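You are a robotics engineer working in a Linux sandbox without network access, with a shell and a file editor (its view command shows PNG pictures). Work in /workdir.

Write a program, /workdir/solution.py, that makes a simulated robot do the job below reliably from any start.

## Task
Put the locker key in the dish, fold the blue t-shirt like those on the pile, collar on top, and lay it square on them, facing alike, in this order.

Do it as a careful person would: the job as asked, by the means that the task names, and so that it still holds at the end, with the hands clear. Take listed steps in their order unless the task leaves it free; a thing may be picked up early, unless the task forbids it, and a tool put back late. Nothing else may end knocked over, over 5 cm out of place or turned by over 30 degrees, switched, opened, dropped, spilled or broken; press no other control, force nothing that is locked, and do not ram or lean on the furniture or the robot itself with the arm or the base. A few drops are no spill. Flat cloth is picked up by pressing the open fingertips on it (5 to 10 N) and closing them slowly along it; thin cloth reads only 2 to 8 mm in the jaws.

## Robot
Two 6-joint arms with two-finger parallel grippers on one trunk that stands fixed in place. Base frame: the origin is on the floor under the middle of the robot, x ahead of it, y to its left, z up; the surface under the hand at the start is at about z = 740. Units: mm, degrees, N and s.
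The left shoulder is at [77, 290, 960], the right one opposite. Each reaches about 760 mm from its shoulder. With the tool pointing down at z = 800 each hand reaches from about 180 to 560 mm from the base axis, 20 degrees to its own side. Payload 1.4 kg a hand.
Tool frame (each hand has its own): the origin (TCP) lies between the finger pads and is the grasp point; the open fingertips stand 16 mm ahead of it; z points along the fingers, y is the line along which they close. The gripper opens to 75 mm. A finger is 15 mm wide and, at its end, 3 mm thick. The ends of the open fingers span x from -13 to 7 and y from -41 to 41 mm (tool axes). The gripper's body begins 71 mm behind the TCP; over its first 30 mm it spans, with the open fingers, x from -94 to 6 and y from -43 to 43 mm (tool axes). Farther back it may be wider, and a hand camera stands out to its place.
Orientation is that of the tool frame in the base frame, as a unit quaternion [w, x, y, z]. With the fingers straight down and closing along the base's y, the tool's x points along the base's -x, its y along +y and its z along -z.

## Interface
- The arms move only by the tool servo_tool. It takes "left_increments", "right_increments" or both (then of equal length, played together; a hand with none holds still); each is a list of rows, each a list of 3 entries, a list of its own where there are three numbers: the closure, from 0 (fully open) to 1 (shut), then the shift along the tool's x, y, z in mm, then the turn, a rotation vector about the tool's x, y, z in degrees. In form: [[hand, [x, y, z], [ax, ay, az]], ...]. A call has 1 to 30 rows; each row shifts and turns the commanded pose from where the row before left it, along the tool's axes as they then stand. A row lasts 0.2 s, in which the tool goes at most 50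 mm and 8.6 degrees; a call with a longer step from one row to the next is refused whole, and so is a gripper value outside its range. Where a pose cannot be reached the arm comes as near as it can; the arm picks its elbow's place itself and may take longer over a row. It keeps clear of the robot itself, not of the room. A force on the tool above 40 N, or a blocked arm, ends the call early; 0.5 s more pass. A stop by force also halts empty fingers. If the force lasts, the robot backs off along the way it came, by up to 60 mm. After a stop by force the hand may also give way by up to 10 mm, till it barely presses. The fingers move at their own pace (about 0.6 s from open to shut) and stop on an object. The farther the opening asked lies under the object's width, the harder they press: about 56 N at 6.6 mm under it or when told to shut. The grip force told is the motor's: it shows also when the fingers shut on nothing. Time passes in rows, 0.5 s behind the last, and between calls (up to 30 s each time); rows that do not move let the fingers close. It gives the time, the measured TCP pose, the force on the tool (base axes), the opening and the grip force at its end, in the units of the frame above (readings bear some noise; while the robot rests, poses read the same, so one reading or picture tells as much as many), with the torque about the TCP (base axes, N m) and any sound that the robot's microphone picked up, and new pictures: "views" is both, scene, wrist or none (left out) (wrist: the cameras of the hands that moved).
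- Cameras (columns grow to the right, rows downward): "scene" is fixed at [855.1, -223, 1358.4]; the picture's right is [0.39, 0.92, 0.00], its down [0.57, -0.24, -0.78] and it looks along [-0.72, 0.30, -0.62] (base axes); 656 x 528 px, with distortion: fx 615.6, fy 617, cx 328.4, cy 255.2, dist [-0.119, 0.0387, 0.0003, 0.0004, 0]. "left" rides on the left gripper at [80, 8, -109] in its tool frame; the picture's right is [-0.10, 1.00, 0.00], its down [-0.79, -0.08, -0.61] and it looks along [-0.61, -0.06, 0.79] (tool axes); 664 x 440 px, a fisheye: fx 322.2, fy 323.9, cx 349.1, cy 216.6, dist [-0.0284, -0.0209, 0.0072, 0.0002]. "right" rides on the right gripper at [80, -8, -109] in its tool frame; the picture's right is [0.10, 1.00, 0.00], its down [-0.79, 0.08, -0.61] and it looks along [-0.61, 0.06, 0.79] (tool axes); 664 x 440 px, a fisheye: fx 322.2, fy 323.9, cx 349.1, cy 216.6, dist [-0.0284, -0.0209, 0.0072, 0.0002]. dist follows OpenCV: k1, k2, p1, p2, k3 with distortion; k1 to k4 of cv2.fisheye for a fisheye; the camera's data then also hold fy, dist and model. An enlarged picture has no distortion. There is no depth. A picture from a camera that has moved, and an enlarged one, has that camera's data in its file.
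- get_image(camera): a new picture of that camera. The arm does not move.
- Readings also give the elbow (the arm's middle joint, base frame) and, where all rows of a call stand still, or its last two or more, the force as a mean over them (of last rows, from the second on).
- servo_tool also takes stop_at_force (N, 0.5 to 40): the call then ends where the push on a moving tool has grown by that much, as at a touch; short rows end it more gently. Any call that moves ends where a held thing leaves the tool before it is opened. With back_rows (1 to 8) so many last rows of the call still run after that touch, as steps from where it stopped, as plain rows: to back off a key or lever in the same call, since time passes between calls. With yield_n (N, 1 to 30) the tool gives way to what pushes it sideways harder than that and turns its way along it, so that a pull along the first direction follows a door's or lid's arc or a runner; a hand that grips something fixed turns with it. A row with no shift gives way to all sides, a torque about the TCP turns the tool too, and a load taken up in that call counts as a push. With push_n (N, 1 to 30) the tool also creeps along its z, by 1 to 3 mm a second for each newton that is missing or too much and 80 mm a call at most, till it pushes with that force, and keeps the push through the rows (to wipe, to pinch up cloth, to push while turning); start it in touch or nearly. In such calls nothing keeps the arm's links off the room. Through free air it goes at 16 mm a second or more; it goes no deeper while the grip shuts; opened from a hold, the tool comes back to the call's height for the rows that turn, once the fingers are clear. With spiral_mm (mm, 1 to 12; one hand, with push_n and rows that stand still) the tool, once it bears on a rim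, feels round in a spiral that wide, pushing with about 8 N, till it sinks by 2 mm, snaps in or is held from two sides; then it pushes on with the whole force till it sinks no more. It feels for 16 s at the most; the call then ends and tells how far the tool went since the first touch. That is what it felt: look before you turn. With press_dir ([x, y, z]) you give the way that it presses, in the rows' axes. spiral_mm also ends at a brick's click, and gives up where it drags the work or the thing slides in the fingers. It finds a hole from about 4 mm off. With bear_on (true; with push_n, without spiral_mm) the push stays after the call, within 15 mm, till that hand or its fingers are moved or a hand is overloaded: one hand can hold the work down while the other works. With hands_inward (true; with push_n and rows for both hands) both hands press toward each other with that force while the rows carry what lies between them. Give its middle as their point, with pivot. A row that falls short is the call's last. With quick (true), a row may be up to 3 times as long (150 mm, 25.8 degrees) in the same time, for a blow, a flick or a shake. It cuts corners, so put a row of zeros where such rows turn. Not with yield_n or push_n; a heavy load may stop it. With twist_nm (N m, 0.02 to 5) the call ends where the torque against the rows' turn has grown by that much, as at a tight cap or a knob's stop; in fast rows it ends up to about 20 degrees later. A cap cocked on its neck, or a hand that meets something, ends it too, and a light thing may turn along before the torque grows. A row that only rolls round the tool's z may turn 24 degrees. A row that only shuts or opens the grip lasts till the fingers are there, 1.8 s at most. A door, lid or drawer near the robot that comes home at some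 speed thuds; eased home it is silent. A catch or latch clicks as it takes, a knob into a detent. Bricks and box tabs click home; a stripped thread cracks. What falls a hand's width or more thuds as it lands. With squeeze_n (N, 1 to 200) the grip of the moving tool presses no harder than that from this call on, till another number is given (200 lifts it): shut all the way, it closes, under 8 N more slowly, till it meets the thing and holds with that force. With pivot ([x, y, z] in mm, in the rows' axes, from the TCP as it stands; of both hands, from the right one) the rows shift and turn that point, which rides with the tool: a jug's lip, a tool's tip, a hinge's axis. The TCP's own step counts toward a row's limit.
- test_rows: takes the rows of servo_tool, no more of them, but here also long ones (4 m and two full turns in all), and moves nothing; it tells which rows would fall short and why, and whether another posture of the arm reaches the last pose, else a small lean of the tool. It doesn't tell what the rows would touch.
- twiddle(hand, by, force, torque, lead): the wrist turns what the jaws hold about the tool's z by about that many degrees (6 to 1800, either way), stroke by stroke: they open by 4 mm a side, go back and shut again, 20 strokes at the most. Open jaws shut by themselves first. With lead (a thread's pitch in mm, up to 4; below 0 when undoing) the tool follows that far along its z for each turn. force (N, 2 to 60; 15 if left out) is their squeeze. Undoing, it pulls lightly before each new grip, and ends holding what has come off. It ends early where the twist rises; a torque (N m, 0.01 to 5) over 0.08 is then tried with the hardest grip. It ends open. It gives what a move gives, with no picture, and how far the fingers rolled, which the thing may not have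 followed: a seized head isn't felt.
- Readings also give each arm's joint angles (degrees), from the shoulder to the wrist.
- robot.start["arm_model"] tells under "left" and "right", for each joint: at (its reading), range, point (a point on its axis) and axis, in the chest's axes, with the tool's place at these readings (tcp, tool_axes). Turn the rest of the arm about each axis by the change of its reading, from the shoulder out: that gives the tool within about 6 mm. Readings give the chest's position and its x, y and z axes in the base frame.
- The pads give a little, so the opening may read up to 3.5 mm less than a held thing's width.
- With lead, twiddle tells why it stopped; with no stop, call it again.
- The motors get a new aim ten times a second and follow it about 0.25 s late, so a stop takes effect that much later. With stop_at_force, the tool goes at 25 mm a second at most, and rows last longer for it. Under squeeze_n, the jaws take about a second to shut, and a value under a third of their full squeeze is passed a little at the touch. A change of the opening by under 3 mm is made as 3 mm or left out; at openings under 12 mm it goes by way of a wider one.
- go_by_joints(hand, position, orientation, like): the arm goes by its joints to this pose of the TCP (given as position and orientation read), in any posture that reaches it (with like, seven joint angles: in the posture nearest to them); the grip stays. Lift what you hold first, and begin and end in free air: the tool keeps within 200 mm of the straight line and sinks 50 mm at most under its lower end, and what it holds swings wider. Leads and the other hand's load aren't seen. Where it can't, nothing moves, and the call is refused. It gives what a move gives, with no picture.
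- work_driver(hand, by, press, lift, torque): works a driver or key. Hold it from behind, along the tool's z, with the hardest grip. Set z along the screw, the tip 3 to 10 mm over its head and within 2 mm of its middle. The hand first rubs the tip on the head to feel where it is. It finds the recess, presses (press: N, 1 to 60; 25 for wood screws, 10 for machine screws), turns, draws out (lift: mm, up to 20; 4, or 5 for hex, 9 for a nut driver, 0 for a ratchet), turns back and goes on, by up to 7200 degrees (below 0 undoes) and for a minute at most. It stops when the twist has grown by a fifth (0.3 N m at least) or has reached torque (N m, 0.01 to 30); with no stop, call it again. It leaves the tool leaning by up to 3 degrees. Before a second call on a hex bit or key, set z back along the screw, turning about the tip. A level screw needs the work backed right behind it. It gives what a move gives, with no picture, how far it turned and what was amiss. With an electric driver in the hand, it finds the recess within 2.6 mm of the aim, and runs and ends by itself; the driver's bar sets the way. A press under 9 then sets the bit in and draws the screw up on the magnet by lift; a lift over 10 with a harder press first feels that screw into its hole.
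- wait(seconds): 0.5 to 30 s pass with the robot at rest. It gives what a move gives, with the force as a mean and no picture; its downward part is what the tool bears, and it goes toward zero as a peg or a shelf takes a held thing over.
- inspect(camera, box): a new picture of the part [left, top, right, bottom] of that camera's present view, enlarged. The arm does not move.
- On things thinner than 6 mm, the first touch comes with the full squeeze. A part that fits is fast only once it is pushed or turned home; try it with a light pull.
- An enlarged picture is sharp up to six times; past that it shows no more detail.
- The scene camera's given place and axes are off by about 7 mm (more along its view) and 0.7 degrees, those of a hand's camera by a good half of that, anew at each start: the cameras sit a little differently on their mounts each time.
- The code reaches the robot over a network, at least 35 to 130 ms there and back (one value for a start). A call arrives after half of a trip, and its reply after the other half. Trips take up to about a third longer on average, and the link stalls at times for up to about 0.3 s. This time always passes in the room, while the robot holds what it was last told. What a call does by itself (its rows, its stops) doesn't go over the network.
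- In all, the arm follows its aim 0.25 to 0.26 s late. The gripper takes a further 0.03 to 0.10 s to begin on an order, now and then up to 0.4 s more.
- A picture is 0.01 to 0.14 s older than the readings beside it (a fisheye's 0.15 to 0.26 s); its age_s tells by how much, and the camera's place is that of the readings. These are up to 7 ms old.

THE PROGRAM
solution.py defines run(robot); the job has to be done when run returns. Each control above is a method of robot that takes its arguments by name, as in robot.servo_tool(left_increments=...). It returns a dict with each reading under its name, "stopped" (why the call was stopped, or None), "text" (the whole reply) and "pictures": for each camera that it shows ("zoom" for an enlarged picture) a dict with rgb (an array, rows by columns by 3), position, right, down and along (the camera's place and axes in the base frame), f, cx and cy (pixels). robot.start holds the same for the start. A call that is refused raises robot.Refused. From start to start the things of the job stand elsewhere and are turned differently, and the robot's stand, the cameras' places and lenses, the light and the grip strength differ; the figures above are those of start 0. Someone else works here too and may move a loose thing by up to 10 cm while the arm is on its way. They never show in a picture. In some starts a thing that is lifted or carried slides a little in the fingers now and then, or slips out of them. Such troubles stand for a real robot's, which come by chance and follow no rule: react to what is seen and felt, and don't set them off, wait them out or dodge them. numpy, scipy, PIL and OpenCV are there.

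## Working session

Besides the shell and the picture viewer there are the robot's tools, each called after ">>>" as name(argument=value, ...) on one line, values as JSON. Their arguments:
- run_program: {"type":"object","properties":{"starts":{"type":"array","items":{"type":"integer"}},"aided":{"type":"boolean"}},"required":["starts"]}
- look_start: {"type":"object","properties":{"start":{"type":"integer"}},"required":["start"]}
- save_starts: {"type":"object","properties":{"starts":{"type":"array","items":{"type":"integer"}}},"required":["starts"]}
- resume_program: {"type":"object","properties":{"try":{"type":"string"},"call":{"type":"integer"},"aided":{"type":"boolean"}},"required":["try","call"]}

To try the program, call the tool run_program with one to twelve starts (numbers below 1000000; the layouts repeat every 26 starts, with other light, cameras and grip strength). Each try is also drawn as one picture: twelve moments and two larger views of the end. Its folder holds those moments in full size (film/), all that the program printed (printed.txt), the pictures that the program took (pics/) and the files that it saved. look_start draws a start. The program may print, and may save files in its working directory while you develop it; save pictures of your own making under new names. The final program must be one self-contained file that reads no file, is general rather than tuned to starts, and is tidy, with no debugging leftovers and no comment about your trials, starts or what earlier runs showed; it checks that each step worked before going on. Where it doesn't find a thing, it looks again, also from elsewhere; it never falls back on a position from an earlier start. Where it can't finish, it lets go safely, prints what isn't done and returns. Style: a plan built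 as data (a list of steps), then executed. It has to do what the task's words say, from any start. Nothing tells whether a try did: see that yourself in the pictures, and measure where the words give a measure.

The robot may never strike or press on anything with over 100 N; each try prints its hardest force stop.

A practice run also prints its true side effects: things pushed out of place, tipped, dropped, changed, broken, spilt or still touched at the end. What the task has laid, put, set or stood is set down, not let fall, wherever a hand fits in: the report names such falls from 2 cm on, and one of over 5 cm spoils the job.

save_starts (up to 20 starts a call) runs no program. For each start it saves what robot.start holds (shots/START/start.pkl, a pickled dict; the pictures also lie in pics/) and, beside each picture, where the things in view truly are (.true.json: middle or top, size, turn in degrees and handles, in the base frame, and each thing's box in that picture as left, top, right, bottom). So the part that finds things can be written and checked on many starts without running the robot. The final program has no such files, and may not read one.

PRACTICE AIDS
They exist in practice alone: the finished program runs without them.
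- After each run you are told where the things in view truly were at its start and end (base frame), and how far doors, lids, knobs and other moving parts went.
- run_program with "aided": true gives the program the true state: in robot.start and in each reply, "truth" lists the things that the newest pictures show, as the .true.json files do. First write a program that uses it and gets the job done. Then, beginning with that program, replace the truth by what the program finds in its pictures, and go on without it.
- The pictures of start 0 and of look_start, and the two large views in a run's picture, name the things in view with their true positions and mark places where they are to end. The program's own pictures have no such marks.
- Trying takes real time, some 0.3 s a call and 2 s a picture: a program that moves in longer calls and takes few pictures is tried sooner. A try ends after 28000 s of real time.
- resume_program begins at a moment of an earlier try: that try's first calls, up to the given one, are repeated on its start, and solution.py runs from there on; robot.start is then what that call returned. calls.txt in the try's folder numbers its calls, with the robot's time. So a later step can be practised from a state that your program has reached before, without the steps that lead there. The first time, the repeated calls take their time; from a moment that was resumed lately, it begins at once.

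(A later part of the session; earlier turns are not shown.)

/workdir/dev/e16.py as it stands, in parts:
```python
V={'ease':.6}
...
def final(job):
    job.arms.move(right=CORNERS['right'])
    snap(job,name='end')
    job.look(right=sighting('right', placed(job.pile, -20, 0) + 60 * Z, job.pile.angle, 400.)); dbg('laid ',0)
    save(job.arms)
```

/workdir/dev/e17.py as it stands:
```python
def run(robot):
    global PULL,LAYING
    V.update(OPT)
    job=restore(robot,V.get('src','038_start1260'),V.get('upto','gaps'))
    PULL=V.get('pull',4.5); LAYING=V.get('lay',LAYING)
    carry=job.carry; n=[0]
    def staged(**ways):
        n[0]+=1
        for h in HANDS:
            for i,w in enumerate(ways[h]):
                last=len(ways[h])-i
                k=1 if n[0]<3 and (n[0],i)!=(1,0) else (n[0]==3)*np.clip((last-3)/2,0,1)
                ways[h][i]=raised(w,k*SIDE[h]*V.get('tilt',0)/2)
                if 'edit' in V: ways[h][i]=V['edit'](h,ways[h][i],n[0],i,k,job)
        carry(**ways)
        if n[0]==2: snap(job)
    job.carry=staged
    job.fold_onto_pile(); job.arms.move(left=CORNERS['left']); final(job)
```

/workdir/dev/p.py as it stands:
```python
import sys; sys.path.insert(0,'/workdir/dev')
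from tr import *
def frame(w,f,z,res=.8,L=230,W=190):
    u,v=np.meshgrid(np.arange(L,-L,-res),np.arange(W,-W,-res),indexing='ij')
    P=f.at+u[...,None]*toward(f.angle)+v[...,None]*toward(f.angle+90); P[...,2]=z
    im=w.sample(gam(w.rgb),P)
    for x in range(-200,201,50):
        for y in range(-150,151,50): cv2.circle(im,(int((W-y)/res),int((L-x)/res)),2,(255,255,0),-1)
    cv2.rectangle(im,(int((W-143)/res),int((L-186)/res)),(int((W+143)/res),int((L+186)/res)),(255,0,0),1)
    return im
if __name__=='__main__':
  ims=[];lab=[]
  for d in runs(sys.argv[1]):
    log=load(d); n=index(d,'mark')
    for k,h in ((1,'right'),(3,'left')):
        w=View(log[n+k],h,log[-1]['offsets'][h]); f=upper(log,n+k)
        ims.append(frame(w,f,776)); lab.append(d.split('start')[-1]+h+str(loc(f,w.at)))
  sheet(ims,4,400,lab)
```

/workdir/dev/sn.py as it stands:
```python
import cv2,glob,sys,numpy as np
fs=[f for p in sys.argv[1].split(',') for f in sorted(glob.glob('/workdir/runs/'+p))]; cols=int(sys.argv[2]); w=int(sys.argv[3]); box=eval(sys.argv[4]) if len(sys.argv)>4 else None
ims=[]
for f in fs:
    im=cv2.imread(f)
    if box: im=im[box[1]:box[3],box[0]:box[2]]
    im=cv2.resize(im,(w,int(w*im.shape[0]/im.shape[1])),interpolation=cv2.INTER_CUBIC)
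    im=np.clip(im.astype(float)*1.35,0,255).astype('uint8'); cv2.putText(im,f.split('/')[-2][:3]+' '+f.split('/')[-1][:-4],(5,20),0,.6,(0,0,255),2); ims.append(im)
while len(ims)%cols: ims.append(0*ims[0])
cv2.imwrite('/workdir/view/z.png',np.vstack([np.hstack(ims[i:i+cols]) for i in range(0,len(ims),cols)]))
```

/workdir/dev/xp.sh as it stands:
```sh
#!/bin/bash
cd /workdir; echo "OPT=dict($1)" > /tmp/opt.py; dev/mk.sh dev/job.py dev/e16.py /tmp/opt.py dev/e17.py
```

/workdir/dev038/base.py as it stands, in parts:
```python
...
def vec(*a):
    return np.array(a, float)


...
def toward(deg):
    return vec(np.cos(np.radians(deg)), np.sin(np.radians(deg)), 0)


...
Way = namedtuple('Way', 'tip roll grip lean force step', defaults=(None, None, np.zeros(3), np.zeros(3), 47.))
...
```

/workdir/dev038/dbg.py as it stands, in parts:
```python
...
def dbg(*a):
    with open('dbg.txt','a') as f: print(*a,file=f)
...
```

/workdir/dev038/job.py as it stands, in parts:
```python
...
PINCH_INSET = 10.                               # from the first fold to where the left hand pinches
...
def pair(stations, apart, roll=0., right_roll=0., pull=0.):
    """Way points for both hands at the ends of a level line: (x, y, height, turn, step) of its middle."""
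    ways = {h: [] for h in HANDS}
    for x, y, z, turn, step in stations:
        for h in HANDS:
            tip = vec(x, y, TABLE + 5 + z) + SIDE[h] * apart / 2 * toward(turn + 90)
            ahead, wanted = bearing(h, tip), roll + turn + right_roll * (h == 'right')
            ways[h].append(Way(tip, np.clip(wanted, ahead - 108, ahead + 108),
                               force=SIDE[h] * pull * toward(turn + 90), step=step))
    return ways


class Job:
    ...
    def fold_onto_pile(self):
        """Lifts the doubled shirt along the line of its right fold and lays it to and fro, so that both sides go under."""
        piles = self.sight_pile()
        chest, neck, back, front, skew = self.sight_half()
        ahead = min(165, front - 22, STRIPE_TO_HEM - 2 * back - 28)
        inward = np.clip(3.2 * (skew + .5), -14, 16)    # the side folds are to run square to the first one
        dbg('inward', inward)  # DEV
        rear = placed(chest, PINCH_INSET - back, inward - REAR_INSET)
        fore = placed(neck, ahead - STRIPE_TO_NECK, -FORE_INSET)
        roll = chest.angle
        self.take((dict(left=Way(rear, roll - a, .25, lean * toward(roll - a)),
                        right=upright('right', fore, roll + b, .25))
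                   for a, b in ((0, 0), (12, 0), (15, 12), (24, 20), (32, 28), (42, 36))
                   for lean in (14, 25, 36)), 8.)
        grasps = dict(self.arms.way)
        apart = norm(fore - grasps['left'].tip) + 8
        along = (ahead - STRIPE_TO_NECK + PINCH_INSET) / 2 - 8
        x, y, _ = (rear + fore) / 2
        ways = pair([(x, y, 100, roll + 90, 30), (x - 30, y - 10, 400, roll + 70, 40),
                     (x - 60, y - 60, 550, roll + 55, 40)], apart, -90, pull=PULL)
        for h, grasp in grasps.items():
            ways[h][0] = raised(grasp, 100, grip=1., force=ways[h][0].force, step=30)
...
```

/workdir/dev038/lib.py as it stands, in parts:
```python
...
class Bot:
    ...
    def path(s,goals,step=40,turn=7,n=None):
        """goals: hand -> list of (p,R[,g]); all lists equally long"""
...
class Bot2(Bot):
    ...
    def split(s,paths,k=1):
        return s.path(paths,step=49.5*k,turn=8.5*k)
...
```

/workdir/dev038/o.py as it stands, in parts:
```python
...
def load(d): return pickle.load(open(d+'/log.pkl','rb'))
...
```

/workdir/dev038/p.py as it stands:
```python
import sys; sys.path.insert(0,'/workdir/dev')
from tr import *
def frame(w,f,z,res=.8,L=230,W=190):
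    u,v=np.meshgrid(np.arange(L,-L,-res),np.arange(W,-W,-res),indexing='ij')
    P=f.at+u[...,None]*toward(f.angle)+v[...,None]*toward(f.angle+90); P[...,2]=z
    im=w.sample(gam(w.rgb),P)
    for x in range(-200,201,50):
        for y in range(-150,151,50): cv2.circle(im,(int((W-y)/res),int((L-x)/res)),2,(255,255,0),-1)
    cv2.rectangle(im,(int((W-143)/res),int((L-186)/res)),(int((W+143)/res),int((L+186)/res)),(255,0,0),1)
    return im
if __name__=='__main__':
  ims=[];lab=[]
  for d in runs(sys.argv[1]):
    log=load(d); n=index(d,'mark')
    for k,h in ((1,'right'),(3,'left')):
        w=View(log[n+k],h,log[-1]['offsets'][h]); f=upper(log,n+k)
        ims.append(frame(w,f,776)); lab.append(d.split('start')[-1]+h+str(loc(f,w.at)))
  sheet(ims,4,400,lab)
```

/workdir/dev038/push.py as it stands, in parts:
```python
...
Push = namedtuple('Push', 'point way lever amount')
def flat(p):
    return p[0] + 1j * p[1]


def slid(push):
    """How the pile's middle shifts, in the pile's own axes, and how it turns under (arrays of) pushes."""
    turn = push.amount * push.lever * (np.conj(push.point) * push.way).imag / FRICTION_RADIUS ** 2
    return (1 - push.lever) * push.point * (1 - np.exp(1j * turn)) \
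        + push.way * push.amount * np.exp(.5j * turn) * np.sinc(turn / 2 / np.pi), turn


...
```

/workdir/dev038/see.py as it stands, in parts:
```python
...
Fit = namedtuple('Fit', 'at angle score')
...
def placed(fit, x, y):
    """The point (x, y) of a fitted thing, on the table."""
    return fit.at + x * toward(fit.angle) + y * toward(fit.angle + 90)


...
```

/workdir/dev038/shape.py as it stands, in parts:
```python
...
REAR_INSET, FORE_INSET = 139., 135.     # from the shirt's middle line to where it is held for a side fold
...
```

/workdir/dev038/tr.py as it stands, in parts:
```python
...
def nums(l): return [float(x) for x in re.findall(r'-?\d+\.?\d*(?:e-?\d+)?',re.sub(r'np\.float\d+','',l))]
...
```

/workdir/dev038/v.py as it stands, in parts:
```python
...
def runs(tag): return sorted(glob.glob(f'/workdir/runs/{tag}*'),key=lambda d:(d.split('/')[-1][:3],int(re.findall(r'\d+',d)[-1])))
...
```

View /workdir/view/z.png

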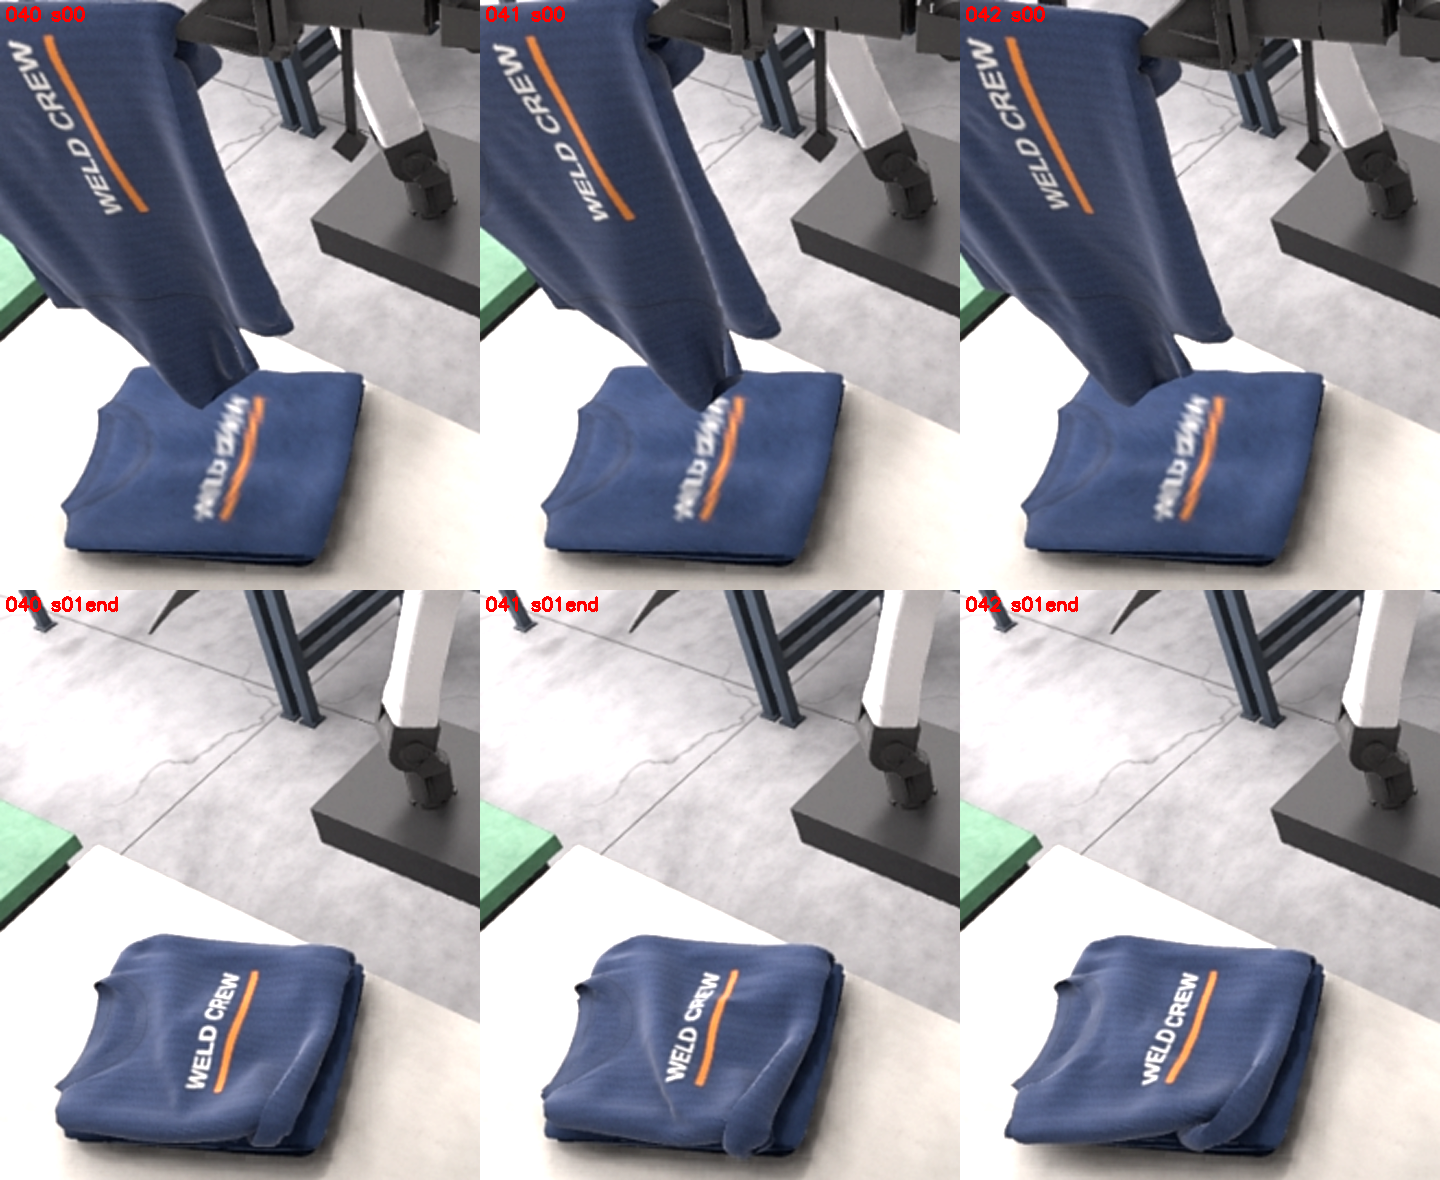

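```bash
cd /workdir && python3 - <<'E'
s=open('dev/job.py').read()
s=s.replace("rear = placed(chest, PINCH_INSET - back, inward - REAR_INSET)","rear = placed(chest, PINCH_INSET - back + V.get('rx',0), inward - REAR_INSET + V.get('ry',0))")
s=s.replace("left=Way(rear, roll - a, .25, lean * toward(roll - a)),","left=Way(rear, roll - a + V.get('rroll',0), V.get('rgrip',.25), lean * toward(roll - a + V.get('rroll',0))),")
s=s.replace("for lean in (14, 25, 36)), 8.)","for lean in V.get('leans',(14, 25, 36))), 8.)")
s=s.replace("roll + turn + right_roll * (h == 'right')","roll + turn + right_roll * (h == 'right') + V.get('rroll',0) * (h == 'left' and pull > 0)")
open('dev/job.py','w').write(s)
E
dev/xp.sh "upto='close',leans=(40,)"
```

```text
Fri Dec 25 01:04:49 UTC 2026
```

>>> resume_program(try="038_start1260", call=67, aided=true)

```text
start 1260: the program crashed; ended at 226 s after 9 calls; force stops 0; side effects: crew pile was pushed out of place; crew tee is still touched; picture: runs/043_start1260/film.png
truly, at the start (base frame, mm): locker key middle [392.0, -179.0, 748.0], turned 34.0 degrees; dish top [454.0, 433.0, 744.0], turned -121.0 degrees; blue t-shirt middle [517.0, 16.0, 755.0], its own corners (two of the hem, then the upper outer ends) [[698.0, 304.0, 742.0], [337.0, 276.0, 742.0], [422.0, 12.0, 741.0], [611.0, 31.0, 741.0]], the middle of its top edge [503.0, -71.0, 772.0], 39% lying open; folded blue t-shirt middle [514.0, -426.0, 769.0], turned -82.0 degrees; folded blue t-shirt middle [530.0, -423.0, 749.0], turned -84.0 degrees; dish middle [454.0, 433.0, 752.0], turned -121.0 degrees
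truly, at the end (base frame, mm): locker key middle [454.0, 495.0, 752.0], turned 157.0 degrees; dish top [453.0, 490.0, 744.0], turned -122.0 degrees; blue t-shirt middle [510.0, 75.0, 780.0], its own corners (two of the hem, then the upper outer ends) [[704.0, 236.0, 742.0], [634.0, -7.0, 822.0], [588.0, -103.0, 751.0], [621.0, 238.0, 755.0]], the middle of its top edge [671.0, 29.0, 806.0], 36% lying open; folded blue t-shirt middle [500.0, -358.0, 769.0], turned -154.0 degrees; folded blue t-shirt middle [491.0, -373.0, 749.0], turned -156.0 degrees
Traceback (most recent call last):
  File "solution.py", line 1364, in run
    job.fold_onto_pile(); job.arms.move(left=CORNERS['left']); final(job)
    ~~~~~~~~~~~~~~~~~~^^
  File "solution.py", line 1219, in fold_onto_pile
    self.carry(**ways)
    ~~~~~~~~~~^^^^^^^^
  File "solution.py", line 1361, in staged
    carry(**ways)
    ~~~~~^^^^^^^^
  File "solution.py", line 826, in carry
    self.arms.move(**ways, jolts=2)
    ~~~~~~~~~~~~~~^^^^^^^^^^^^^^^^^
  File "solution.py", line 285, in move
    self.play({h: p + p[-1:] * rest for h, p in paths.items()}, **options)
    ~~~~~~~~~^^^^^^^^^^^^^^^^^^^^^^^^^^^^^^^^^^^^^^^^^^^^^^^^^^^^^^^^^^^^^
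  File "solution.py", line 252, in play
    raise Trouble('the arm stopped: %s' % (stopped or 'out of reach'))
<run_path>.Trouble: the arm stopped: out of reach
```

```bash
cd /workdir && dev/xp.sh "upto='close',leans=(0,10),rroll=-90,rgrip=.5,rx=3,ry=5"
```

```text
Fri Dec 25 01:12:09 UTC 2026
```

>>> resume_program(try="038_start1260", call=67, aided=true)

```text
start 1260: the program ran to its end; ended at 260 s after 23 calls; force stops 0; side effects: crew pile was pushed out of place; picture: runs/044_start1260/film.png
truly, at the start (base frame, mm): locker key middle [392.0, -179.0, 748.0], turned 34.0 degrees; dish top [454.0, 433.0, 744.0], turned -121.0 degrees; blue t-shirt middle [517.0, 16.0, 755.0], its own corners (two of the hem, then the upper outer ends) [[698.0, 304.0, 742.0], [337.0, 276.0, 742.0], [422.0, 12.0, 741.0], [611.0, 31.0, 741.0]], the middle of its top edge [503.0, -71.0, 772.0], 39% lying open; folded blue t-shirt middle [514.0, -426.0, 769.0], turned -82.0 degrees; folded blue t-shirt middle [530.0, -423.0, 749.0], turned -84.0 degrees; dish middle [454.0, 433.0, 752.0], turned -121.0 degrees
truly, at the end (base frame, mm): locker key middle [454.0, 495.0, 752.0], turned 157.0 degrees; dish top [453.0, 490.0, 744.0], turned -122.0 degrees; blue t-shirt middle [499.0, -348.0, 790.0], its own corners (two of the hem, then the upper outer ends) [[625.0, -465.0, 781.0], [449.0, -510.0, 781.0], [519.0, -395.0, 780.0], [514.0, -389.0, 780.0]], the middle of its top edge [565.0, -505.0, 783.0], 31% lying open; folded blue t-shirt middle [500.0, -358.0, 769.0], turned -154.0 degrees; folded blue t-shirt middle [491.0, -373.0, 749.0], turned -156.0 degrees
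```

```bash
cd /workdir; for t in 043 044; do python3 dev/tr.py $t f; grep -hE '^(choice|gaps|UNREACH|test)' runs/$t*/dbg.txt; done; python3 dev/sn.py '04[34]*/s00.png,04[34]*/s01end.png' 4 450 '(0,0,260,320)'
```

```text
test left hand would fall short: row 8, 9, 10 (row 8: the arm would meet the robot's body; short by 40.0 mm and 0.0 degrees; no clear posture reaches the l
choice [(-14, 40), (-2, 32)]
gaps [3.6, 6.0]
1260 laid -141,177 -148,-156 141,-137 167,140 | neck 161,-6,43 | top 46 hem 151,114
test left hand would fall short: row 5, 6 (row 5: the arm would meet the other arm; short by 13.0 mm and 6.0 degrees; another posture of the arm reaches th
test left hand would fall short: row 6 (row 6: the arm would meet the other arm; short by 6.0 mm and 3.0 degrees; another posture of the arm reaches the la
test left hand would fall short: row 5, 6 (row 5: the arm would meet the other arm; short by 10.0 mm and 6.0 degrees; another posture of the arm reaches th
test right hand would fall short: row 7 (row 7: the arm would meet the other arm; short by 34.0 mm and 2.0 degrees; another posture of the arm reaches the 
test left hand would fall short: row 6, 7 (row 6: the arm would meet the other arm; short by 5.0 mm and 3.0 degrees; another posture of the arm reaches the
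choice [(-107, 10), (10, 30)]
gaps [6.6, 6.1]Traceback (most recent call last):
  File "/workdir/dev/tr.py", line 18, in <module>
    log=load(d); pile=None; name=d.split('start')[-1]
  File "/workdir/dev/o.py", line 13, in load
    def load(d): return pickle.load(open(d+'/log.pkl','rb'))
                                    ~~~~^^^^^^^^^^^^^^^^^^^
FileNotFoundError: [Errno 2] No such file or directory: '/workdir/runs/043_start1260/log.pkl'
```

View /workdir/view/z.png

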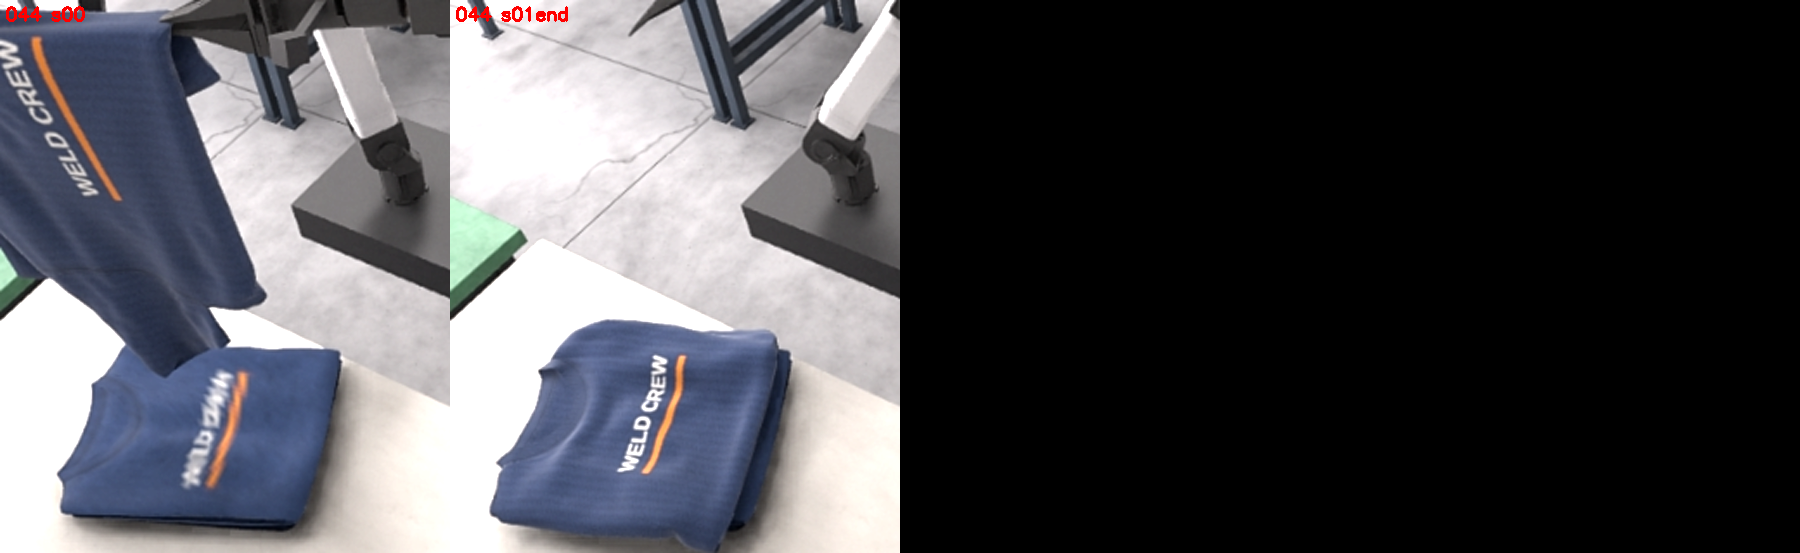

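```bash
cd /workdir && cat dev/q.py | head -30; python3 dev/q.py 044 1 600 'laid :r'; sed -n '/^choice/,$p' runs/044*/dbg.txt | cut -c1-200 | sed 's/  */ /g' | head -24
```

```text
import sys; sys.path.insert(0,'/workdir/dev')
from p import *
# q.py tag key:cam ... : package in the true frame of the upper shirt
ims=[];lab=[]
for d in runs(sys.argv[1]):
    log=load(d)
    for spec in sys.argv[4:]:
        k,c=spec.split(':'); h={'l':'left','r':'right'}[c]
        try: n=index(d,k); w=View(log[n],h,log[-1]['offsets'][h]); f=upper(log,index(d,'mark'))
        except Exception as e: continue
        im=frame(w,f,790); t=shirt(log,n)
        if t:
            for q in t['corners']+[t['neck']]:
                u,v,_=loc(f,q); cv2.circle(im,(int((190-v)/.8),int((230-u)/.8)),4,(0,255,0),-1)
        ims.append(im); lab.append(d.split('start')[-1]+' '+spec)
sheet(ims,int(sys.argv[2]),int(sys.argv[3]),lab)
choice [(-107, 10), (10, 30)]
#7 t=220.2 (5s) | l [336 0 830] e[ 2 -1 7] F[ 1 -1 1] g36.9 | r [590 -11 835] e[-2 -2 12] F[ 0 -1 2] g55.9 
#8 t=223.4 (16s) | l [343 -3 765] e[ 20 -17 24] F[0 0 9] g6.6 | r [593 -6 763] e[25 15 52] F[-5 -3 9] g6.1 
gaps [6.6, 6.1]
#9 t=227.9 (31s) | l [ 287 20 1316] e[ 9 -11 -1] F[ 2 -1 -5] g6.0 | r [ 506 -150 1288] e[ -9 16 -15] F[-5 3 -4] g5.3 
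#10 t=230.7 (18s) | l [ 357 -237 1334] e[ 0 -8 -16] F[ 1 -1 -2] g5.8 | r [ 446 -503 1316] e[ 2 15 -10] F[-1 3 0] g5.1 
#11 t=237.4 (52s) | l [ 315 -269 848] e[ 3 -3 12] F[-1 10 1] g5.4 | r [ 433 -502 837] e[-2 5 6] F[1 0 2] g4.9 
#12 t=238.1 (8s) | l [ 308 -274 836] e[12 0 21] F[0 7 1] g5.4 | r [ 423 -509 818] e[3 3 9] F[1 0 3] g4.9 ["left hand out of reach, approached as far as the arm can: row 1 (row 1: the arm would me
#13 t=241.2 (21s) | l [ 305 -267 848] e[ 9 7 -5] F[ 1 0 -2] g32.5 | r [ 427 -511 845] e[-2 -2 0] F[-4 2 0] g32.0 ['right hand out of reach, approached as far as the arm can: row 10 (row 10: t
#14 t=242.0 (1s) | l [ 305 -267 848] e[ 8 7 -8] F[ 0 -1 -2] g32.5 | r [ 427 -511 845] e[-4 -3 -2] F[-5 2 0] g32.0 ['left hand out of reach, approached as far as the arm can: row 1 (row 1: the a
#15 t=242.7 (1s) | l [ 304 -269 854] e[ 8 5 -7] F[ 0 5 -2] g32.5 | r [ 428 -512 847] e[-3 -5 -5] F[ 2 -1 -1] g32.0 ['left hand out of reach, approached as far as the arm can: row 1 (row 1: the a
#16 t=245.3 (1s) | l [ 311 -276 953] e[ 8 -3 5] F[ 1 -4 1] g32.5 | r [ 413 -518 923] e[-14 -10 -16] F[ 6 -5 0] g32.0 
#17 t=249.3 (2s) | l [ 347 412 1308] e[ 45 -23 47] F[-1 -2 -7] g74.6 | r [ 413 -518 923] e[-14 -9 -16] F[ 4 -2 0] g32.0 
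#18 t=253.2 (2s) | l [ 347 413 1309] e[ 45 -22 48] F[-1 -1 -3] g74.6 | r [ 240 -446 1220] e[-62 -14 -36] F[ 2 1 -2] g72.9 
#19 t=258.1 (4s) r | l [ 347 413 1309] e[ 45 -22 48] F[-1 -2 -4] g74.6 | r [ 383 -342 1072] e[-20 -17 1] F[ 1 -1 2] g72.9 
resync left [ 44.6 -22.1 47.8]
#20 t=259.1 (1s) | l [ 302 434 1262] e[-1 -1 0] F[ 2 -1 4] g74.6 | r [ 383 -342 1071] e[-20 -17 1] F[ 0 -1 2] g72.9 
resync right [-20.3 -16.6 0.8]
#21 t=260.1 (1s) | l [ 301 435 1261] e[-1 0 0] F[2 0 4] g74.6 | r [ 403 -326 1072] e[-1 0 1] F[-4 1 -4] g72.9 
laid 0Traceback (most recent call last):
  File "/workdir/dev/q.py", line 16, in <module>
    sheet(ims,int(sys.argv[2]),int(sys.argv[3]),lab)
    ~~~~~^^^^^^^^^^^^^^^^^^^^^^^^^^^^^^^^^^^^^^^^^^^
  File "/workdir/dev/o.py", line 24, in sheet
    h=int(width*ims[0].shape[0]/ims[0].shape[1]); out=[]
                ~~~^^^
IndexError: list index out of range
```

View /workdir/view/s.png

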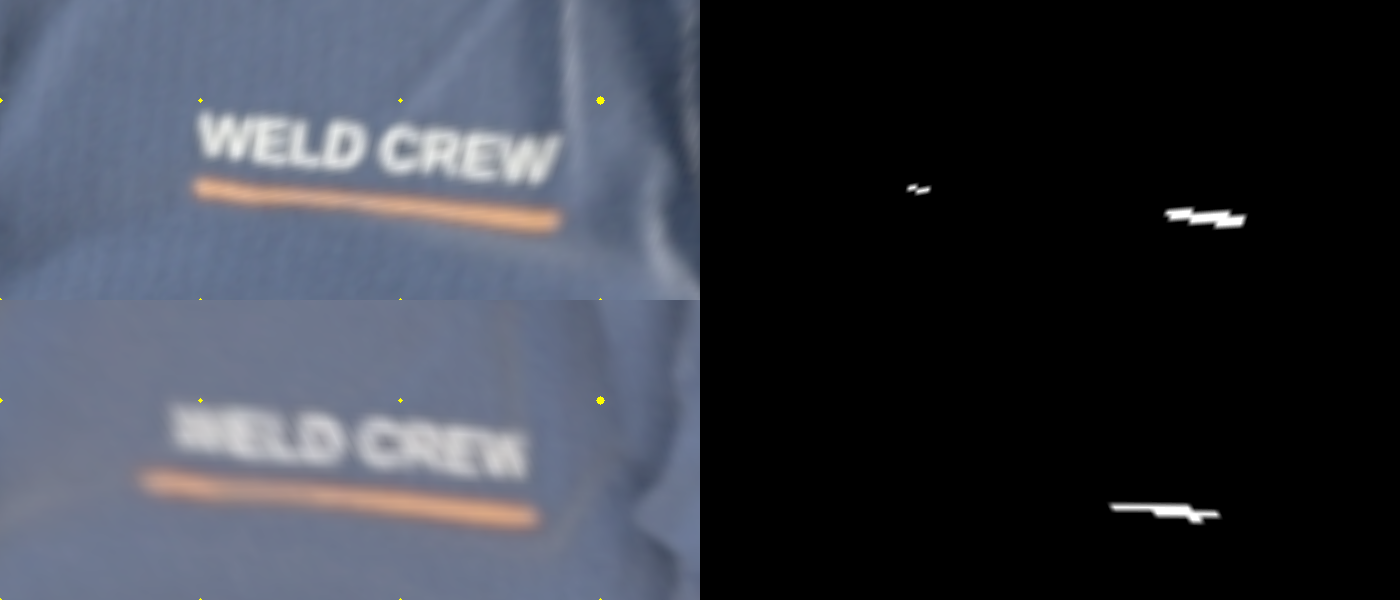

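```bash
cd /workdir && sed -i "s/    global PULL,LAYING/    global PULL,LAYING,PINCH_INSET/; s/    PULL=V.get('pull',4.5);/    PINCH_INSET=V.get('inset',10); PULL=V.get('pull',4.5);/" dev/e17.py && sed -i "s/    snap(job,name='end')/    snap(job,name='end'); job.arms.resync()/" dev/e16.py && dev/xp.sh "upto='close',inset=26"
```

```text
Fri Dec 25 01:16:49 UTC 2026
```

>>> resume_program(try="038_start1260", call=67, aided=true)

```text
start 1260: the program ran to its end; ended at 253 s after 14 calls; force stops 0; side effects: crew pile was pushed out of place; picture: runs/045_start1260/film.png
truly, at the start (base frame, mm): locker key middle [392.0, -179.0, 748.0], turned 34.0 degrees; dish top [454.0, 433.0, 744.0], turned -121.0 degrees; blue t-shirt middle [517.0, 16.0, 755.0], its own corners (two of the hem, then the upper outer ends) [[698.0, 304.0, 742.0], [337.0, 276.0, 742.0], [422.0, 12.0, 741.0], [611.0, 31.0, 741.0]], the middle of its top edge [503.0, -71.0, 772.0], 39% lying open; folded blue t-shirt middle [514.0, -426.0, 769.0], turned -82.0 degrees; folded blue t-shirt middle [530.0, -423.0, 749.0], turned -84.0 degrees; dish middle [454.0, 433.0, 752.0], turned -121.0 degrees
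truly, at the end (base frame, mm): locker key middle [454.0, 495.0, 752.0], turned 157.0 degrees; dish top [453.0, 490.0, 744.0], turned -122.0 degrees; blue t-shirt middle [495.0, -347.0, 792.0], its own corners (two of the hem, then the upper outer ends) [[598.0, -467.0, 781.0], [490.0, -500.0, 781.0], [548.0, -382.0, 792.0], [499.0, -393.0, 781.0]], the middle of its top edge [564.0, -506.0, 781.0], 30% lying open; folded blue t-shirt middle [500.0, -358.0, 769.0], turned -154.0 degrees; folded blue t-shirt middle [491.0, -373.0, 749.0], turned -156.0 degrees
```

```bash
cd /workdir && dev/xp.sh "upto='close',inset=42"
```

```text
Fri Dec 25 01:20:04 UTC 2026
```

>>> resume_program(try="038_start1260", call=67, aided=true)

```text
start 1260: the program ran to its end; ended at 253 s after 14 calls; force stops 0; side effects: crew pile was pushed out of place; picture: runs/046_start1260/film.png
truly, at the start (base frame, mm): locker key middle [392.0, -179.0, 748.0], turned 34.0 degrees; dish top [454.0, 433.0, 744.0], turned -121.0 degrees; blue t-shirt middle [517.0, 16.0, 755.0], its own corners (two of the hem, then the upper outer ends) [[698.0, 304.0, 742.0], [337.0, 276.0, 742.0], [422.0, 12.0, 741.0], [611.0, 31.0, 741.0]], the middle of its top edge [503.0, -71.0, 772.0], 39% lying open; folded blue t-shirt middle [514.0, -426.0, 769.0], turned -82.0 degrees; folded blue t-shirt middle [530.0, -423.0, 749.0], turned -84.0 degrees; dish middle [454.0, 433.0, 752.0], turned -121.0 degrees
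truly, at the end (base frame, mm): locker key middle [454.0, 495.0, 752.0], turned 157.0 degrees; dish top [453.0, 490.0, 744.0], turned -122.0 degrees; blue t-shirt middle [498.0, -347.0, 791.0], its own corners (two of the hem, then the upper outer ends) [[598.0, -468.0, 781.0], [488.0, -495.0, 781.0], [556.0, -388.0, 785.0], [503.0, -390.0, 781.0]], the middle of its top edge [562.0, -505.0, 781.0], 29% lying open; folded blue t-shirt middle [500.0, -358.0, 769.0], turned -154.0 degrees; folded blue t-shirt middle [491.0, -373.0, 749.0], turned -156.0 degrees
```

```bash
cd /workdir; for t in 045 046; do python3 dev/tr.py $t f; grep -hE '^(choice|gaps|UNREACH)' runs/$t*/dbg.txt; done; python3 dev/sn.py '04[56]*/s00.png,04[56]*/s01end.png' 4 400 '(0,0,260,320)'
```

```text
1260 laid -159,146 -174,-135 139,-141 156,132 | neck 161,-7,41 | top 47 hem 141,123
choice [(-2, 25), (-2, 32)]
gaps [5.6, 7.7]
1260 laid -166,146 -168,-125 137,-143 158,133 | neck 159,-9,41 | top 42 hem 142,118
choice [(-2, 25), (-2, 32)]
gaps [6.1, 7.7]
```

View /workdir/view/z.png

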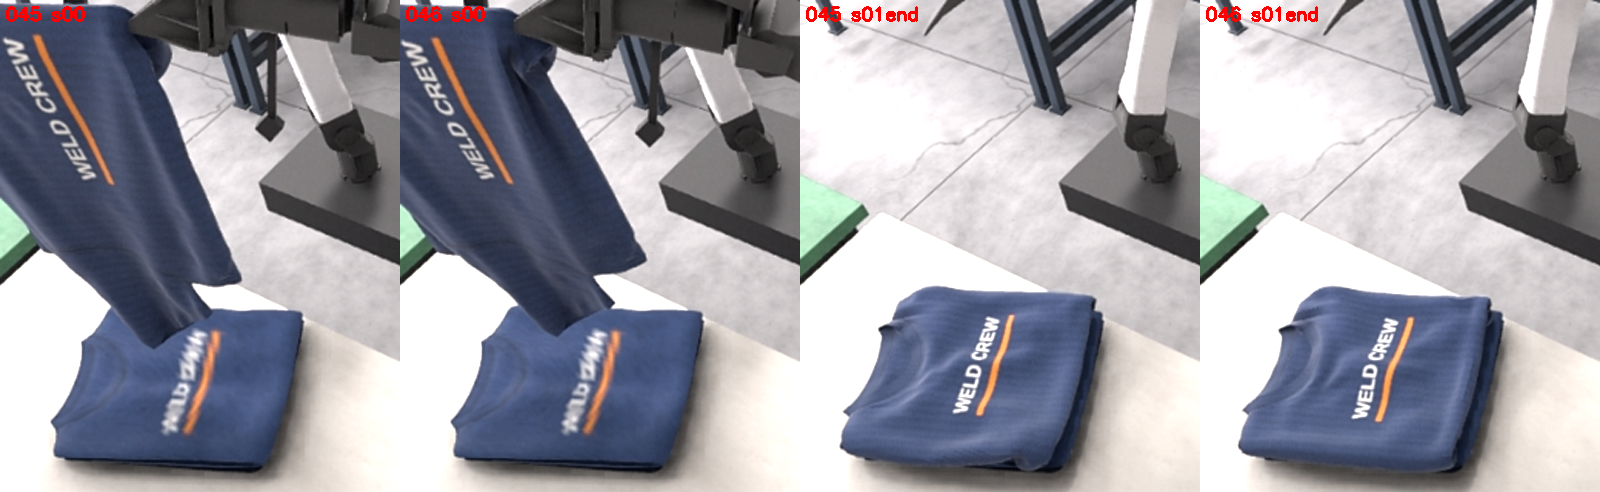

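```bash
cd /workdir && cat > dev/pv.py <<'E'
import sys; sys.path.insert(0,'/workdir/dev')
from tr import *
rows=[]
for tag in sys.argv[1].split(','):
  for d in runs(tag):
    on=False; cur=None; prev=None; L=open(d+'/dbg.txt').read().split('\n')
    for l in L:
        if l.startswith('== pile_back'): on=True
        if l.startswith('== dish_back'): on=False
        if not on: continue
        if l.startswith('pile ') and cur is None and prev is None: first=nums(l)
        if l.startswith('push '): cur=nums(l)
        if l.startswith('at '):
            v=nums(l); now=Fit(vec(*v[:3]),v[3],1)
            was=prev or Fit(vec(*first[:3]),first[3],1)
            p=Push(cur[0]+1j*cur[1],np.exp(1j*np.radians(cur[2])),1.,cur[3]); ax=np.exp(1j*np.radians(was.angle))
            sh=(flat(now.at)-flat(was.at))/ax; tu=np.radians(now.angle-was.angle)
            am=np.arange(-10,220.); S,T=slid(p._replace(amount=am)); k=np.argmin(abs(S-sh)**2+(120*(T-tu))**2)
            side='rear' if cur[0]<-170 else 'left' if cur[1]>0 else 'right'
            rows.append((side,cur[3],am[k]-cur[3],(sh-S[k]).real,(sh-S[k]).imag,np.degrees(tu-T[k]),np.degrees(T[k]),cur[0],cur[2]))
            prev=now; cur=None
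for side in ('rear','left','right'):
    for lo,hi in ((0,20),(20,60),(60,200)):
        M=np.array([r[1:] for r in rows if r[0]==side and lo<r[1]<=hi])
        if len(M): print(side,lo,hi,len(M),'amt extra dx dy dturn turn',M.mean(0)[:6],M.std(0)[:6])
E
python3 dev/pv.py 035,036,037,038; sed -n '/== key_into/,/== take_hem/p' runs/038_start1249/dbg.txt | grep -vE '^#' | cut -c1-130 | sed 's/array//g; s/  */ /g' | head -20; python3 - <<'E'
import sys; sys.path.insert(0,'/workdir/dev')
from tr import *
log=load('/workdir/runs/038_start1249'); last=None
for n,r in enumerate(log):
    t={x['name']+str(i%1):x.get('centre') or x.get('top') for i,x in enumerate(r.get('truth',[])) if x['name'] in('locker key','dish')}
    if len(t)==2 and t!=last and n<112: print(n,t); last=t
E
```

```text
== key_into_dish
key [ 391. -135.8 752. ] 70.0
creep [ 2.6 -3.3 1.6] [-0.3 0.2 1.5 -1.5 -0.4 -0.4]
dish [468. 428. 740.] Fit(at=([472., 430., 740.]), angle=-30.0, score=0.5310195088386536)
creep [-0.1 -1.3 -0.6] [-0.3 0.7 0.5 -0.4 0. 0.3]
dish [472. 430. 740.] Fit(at=([474., 430., 740.]), angle=-30.0, score=0.8210912942886353)
== dish_aside
rim [ 5.5 -0.5 8.5]
dish [474. 491. 799.] Fit(at=([470., 482., 740.]), angle=-30.0, score=0.8331193923950195)
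== take_hem
0 {'locker key0': [396.0, -120.0, 748.0], 'dish0': [476.0, 432.0, 752.0]}
1 {'locker key0': [396.0, -120.0, 748.0], 'dish0': [476.0, 432.0, 744.0]}
8 {'locker key0': [394.0, -121.0, 748.0], 'dish0': [476.0, 432.0, 744.0]}
9 {'locker key0': [391.0, -118.0, 812.0], 'dish0': [476.0, 432.0, 744.0]}
10 {'locker key0': [459.0, 431.0, 842.0], 'dish0': [476.0, 432.0, 752.0]}
11 {'locker key0': [455.0, 434.0, 876.0], 'dish0': [476.0, 432.0, 752.0]}
12 {'locker key0': [474.0, 423.0, 779.0], 'dish0': [476.0, 432.0, 752.0]}
13 {'locker key0': [470.0, 423.0, 759.0], 'dish0': [476.0, 432.0, 752.0]}
14 {'locker key0': [467.0, 421.0, 752.0], 'dish0': [476.0, 432.0, 752.0]}
17 {'locker key0': [474.0, 437.0, 752.0], 'dish0': [476.0, 432.0, 752.0]}
18 {'locker key0': [479.0, 448.0, 752.0], 'dish0': [475.0, 431.0, 752.0]}
19 {'locker key0': [477.0, 502.0, 753.0], 'dish0': [473.0, 485.0, 753.0]}
20 {'locker key0': [476.0, 501.0, 752.0], 'dish0': [473.0, 485.0, 752.0]}
23 {'locker key0': [476.0, 501.0, 752.0], 'dish0': [473.0, 485.0, 744.0]}
26 {'locker key0': [476.0, 501.0, 752.0], 'dish0': [473.0, 485.0, 752.0]}
28 {'locker key0': [476.0, 501.0, 752.0], 'dish0': [473.0, 485.0, 744.0]}
30 {'locker key0': [476.0, 501.0, 752.0], 'dish0': [473.0, 485.0, 752.0]}
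32 {'locker key0': [476.0, 501.0, 752.0], 'dish0': [473.0, 485.0, 744.0]}
33 {'locker key0': [476.0, 501.0, 752.0], 'dish0': [473.0, 485.0, 752.0]}
54 {'locker key0': [476.0, 501.0, 752.0], 'dish0': [473.0, 485.0, 744.0]}
55 {'locker key0': [476.0, 501.0, 752.0], 'dish0': [473.0, 485.0, 752.0]}
63 {'locker key0': [476.0, 501.0, 752.0], 'dish0': [473.0, 485.0, 744.0]}
65 {'locker key0': [476.0, 501.0, 752.0], 'dish0': [473.0, 485.0, 752.0]}
66 {'locker key0': [476.0, 501.0, 752.0], 'dish0': [473.0, 485.0, 744.0]}
110 {'locker key0': [476.0, 501.0, 752.0], 'dish0': [473.0, 485.0, 752.0]}
111 {'locker key0': [477.0, 501.0, 752.0], 'dish0': [473.0, 485.0, 752.0]}Traceback (most recent call last):
  File "/workdir/dev/pv.py", line 16, in <module>
    p=Push(cur[0]+1j*cur[1],np.exp(1j*np.radians(cur[2])),1.,cur[3]); ax=np.exp(1j*np.radians(was.angle))
           ~~~^^^
TypeError: 'NoneType' object is not subscriptable
```

```bash
cd /workdir && sed -i "s/if l.startswith('at '):/if l.startswith('at ') and cur:/" dev/pv.py && python3 dev/pv.py 035,036,037,038; for d in runs/038*; do sed -n '/== pile_back/,/== dish_back/p' $d/dbg.txt | grep -cE '^push '; done | tr '\n' ' '
```

```text
rear 0 20 5 amt extra dx dy dturn turn [14.4 10.2  4.1  4.3 -1.1  6.5] [3.2 7.3 3.6 3.2 2.4 4.6]
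rear 20 60 8 amt extra dx dy dturn turn [40.8 -1.1  5.   9.3 -2.2 22.7] [9.2 3.9 4.2 2.6 1.2 5. ]
rear 60 200 29 amt extra dx dy dturn turn [91.9 -1.4 -0.7 12.4 -2.1 31.2] [21.2  6.9  4.   5.3  1.7  9.1]
left 0 20 28 amt extra dx dy dturn turn [14.3 -5.8  2.1 -1.2 -0.5  3.3] [3.1 6.8 3.3 1.9 0.7 4.7]
left 20 60 63 amt extra dx dy dturn turn [44.6 -6.3  7.7 -2.1 -1.  19.2] [10.1  8.6  6.   3.2  1.8  9.6]
left 60 200 14 amt extra dx dy dturn turn [90.1 -7.1  5.6  2.2  1.3 23.9] [11.4  8.3  7.6  3.7  2.6 12. ]
right 0 20 13 amt extra dx dy dturn turn [13.8  3.2  2.1  1.4  0.2 -6.1] [3.  4.9 3.9 2.5 1.  5.2]
right 20 60 33 amt extra dx dy dturn turn [41.8  3.1  1.5  3.7  1.  -1.4] [10.2 10.7  8.6  3.5  3.4 20.2]
right 60 200 1 amt extra dx dy dturn turn [100.    8.  -15.4  -1.9  -1.9  35.3] [0. 0. 0. 0. 0. 0.]
2 3 4 5 20 3 3 5 3 4 20 3 
```

```bash
cd /workdir && for s in 1258 1274; do grep -B7 -m2 -E '^STOP' runs/038_start$s/dbg.txt | grep -vE '^(at|pile)' | sed 's/| l \[[^|]*|//; s/  */ /g' | cut -c1-150; done
```

```text
push [ -72. 136. -110. 12.] 6.0090518373450035 80.71948110995781 [ -1.7 -19. 0. ]
#176 t=460.8 (4s) r [ 576 -395 788] e[1 0 7] F[0 0 1] g0.0 
#177 t=462.0 (1s) r [ 577 -393 765] e[3 0 8] F[-6 0 2] g0.0 
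creep [ 1.4 1.1 -0.4] [ 0.1 1.9 -3.1 1.3 -0.3 -0.1]
#178 t=463.1 (1s) r [ 557 -410 762] e[1 1 4] F[-4 0 1] g0.0 
creep [-8.5 0.8 -3.1] [-0.1 1.4 -1.2 2.5 -0.2 -0.5]
#179 t=464.1 (1s) r [ 556 -413 757] e[-2 17 -9] F[ 2 -1 -1] g0.0 stopped in row 3 (right hand): the force on the tool passed its limit at 40 N (the re
STOP the arm stopped: stopped in row 3 (right hand): the force on the tool passed its limit at 40 N (the readings are from after the stop); the comman
--
push [ -17. 136. -110. 12.] 5.239334614135265 80.35346459027147 [ 11.6 -17.8 0. ]
#244 t=643.5 (4s) r [ 616 -416 789] e[-1 1 8] F[-3 1 1] g0.0 ['stops so far: 1, the hardest at 40 N']
#245 t=644.7 (1s) r [ 617 -417 764] e[-1 1 7] F[-5 0 1] g0.0 ['stops so far: 1, the hardest at 40 N']
creep [-0.2 -0. -0.8] [-0.1 1.5 -1.3 -0.1 -0.2 0.3]
#246 t=645.7 (1s) r [ 617 -423 757] e[ 8 12 -5] F[2 0 0] g0.0 stopped in row 3 (right hand): the force on the tool passed its limit at 40 N (the readi
STOP the arm stopped: stopped in row 3 (right hand): the force on the tool passed its limit at 40 N (the readings are from after the stop); the comman
push [-128. -136. 110. 45.] -1.9909929391270225 -93.68850865975935 [ 6.5 -3.2 0. ]
#263 t=687.5 (3s) r [ 384 -740 792] e[-2 -3 9] F[-1 2 1] g0.0 
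#264 t=688.7 (1s) r [ 386 -733 768] e[-3 -5 7] F[-5 7 0] g0.0 
creep [0.3 3.4 1.5] [ 0.9 0.9 -0.6 1.1 0.3 0.1]
#265 t=690.1 (3s) r [ 380 -716 766] e[-3 -5 5] F[ 2 -4 0] g0.0 
creep [-1.2 1.7 -0.8] [ 0.7 1.2 -1. 1.3 0.5 0.5]
#266 t=691.1 (2s) r [ 378 -714 760] e[ -5 -14 -4] F[0 0 2] g0.0 stopped in row 2 (right hand): the force on the tool passed its limit at 40 N (the rea
STOP the arm stopped: stopped in row 2 (right hand): the force on the tool passed its limit at 40 N (the readings are from after the stop); the comman
--
push [ -72. -136. 70. 12.] 0.8203973957808777 -95.43258740716202 [24.5 0.4 0. ]
#270 t=703.5 (3s) r [ 405 -741 787] e[1 0 6] F[-3 6 1] g0.0 ['stops so far: 1, the hardest at 40 N']
#271 t=704.8 (1s) r [ 402 -738 762] e[ 2 -1 7] F[-3 3 1] g0.0 ['stops so far: 1, the hardest at 40 N']
creep [-2.1 2.5 -2.4] [-0. 0.5 0.9 -0.2 0.5 -0.2]
#272 t=706.0 (1s) r [ 412 -721 768] e[ 0 -2 7] F[-7 10 1] g0.0 ['stops so far: 1, the hardest at 40 N']
creep [-1. 1.8 2.9] [ 0.2 0.8 -1. 1.5 0.3 0.2]
#273 t=707.1 (3s) r [ 419 -716 762] e[-6 -9 -1] F[-6 10 1] g0.0 stopped in row 3 (right hand): the force on the tool passed its limit at 40 N (the rea
STOP the arm stopped: stopped in row 3 (right hand): the force on the tool passed its limit at 40 N (the readings are from after the stop); the comman
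```

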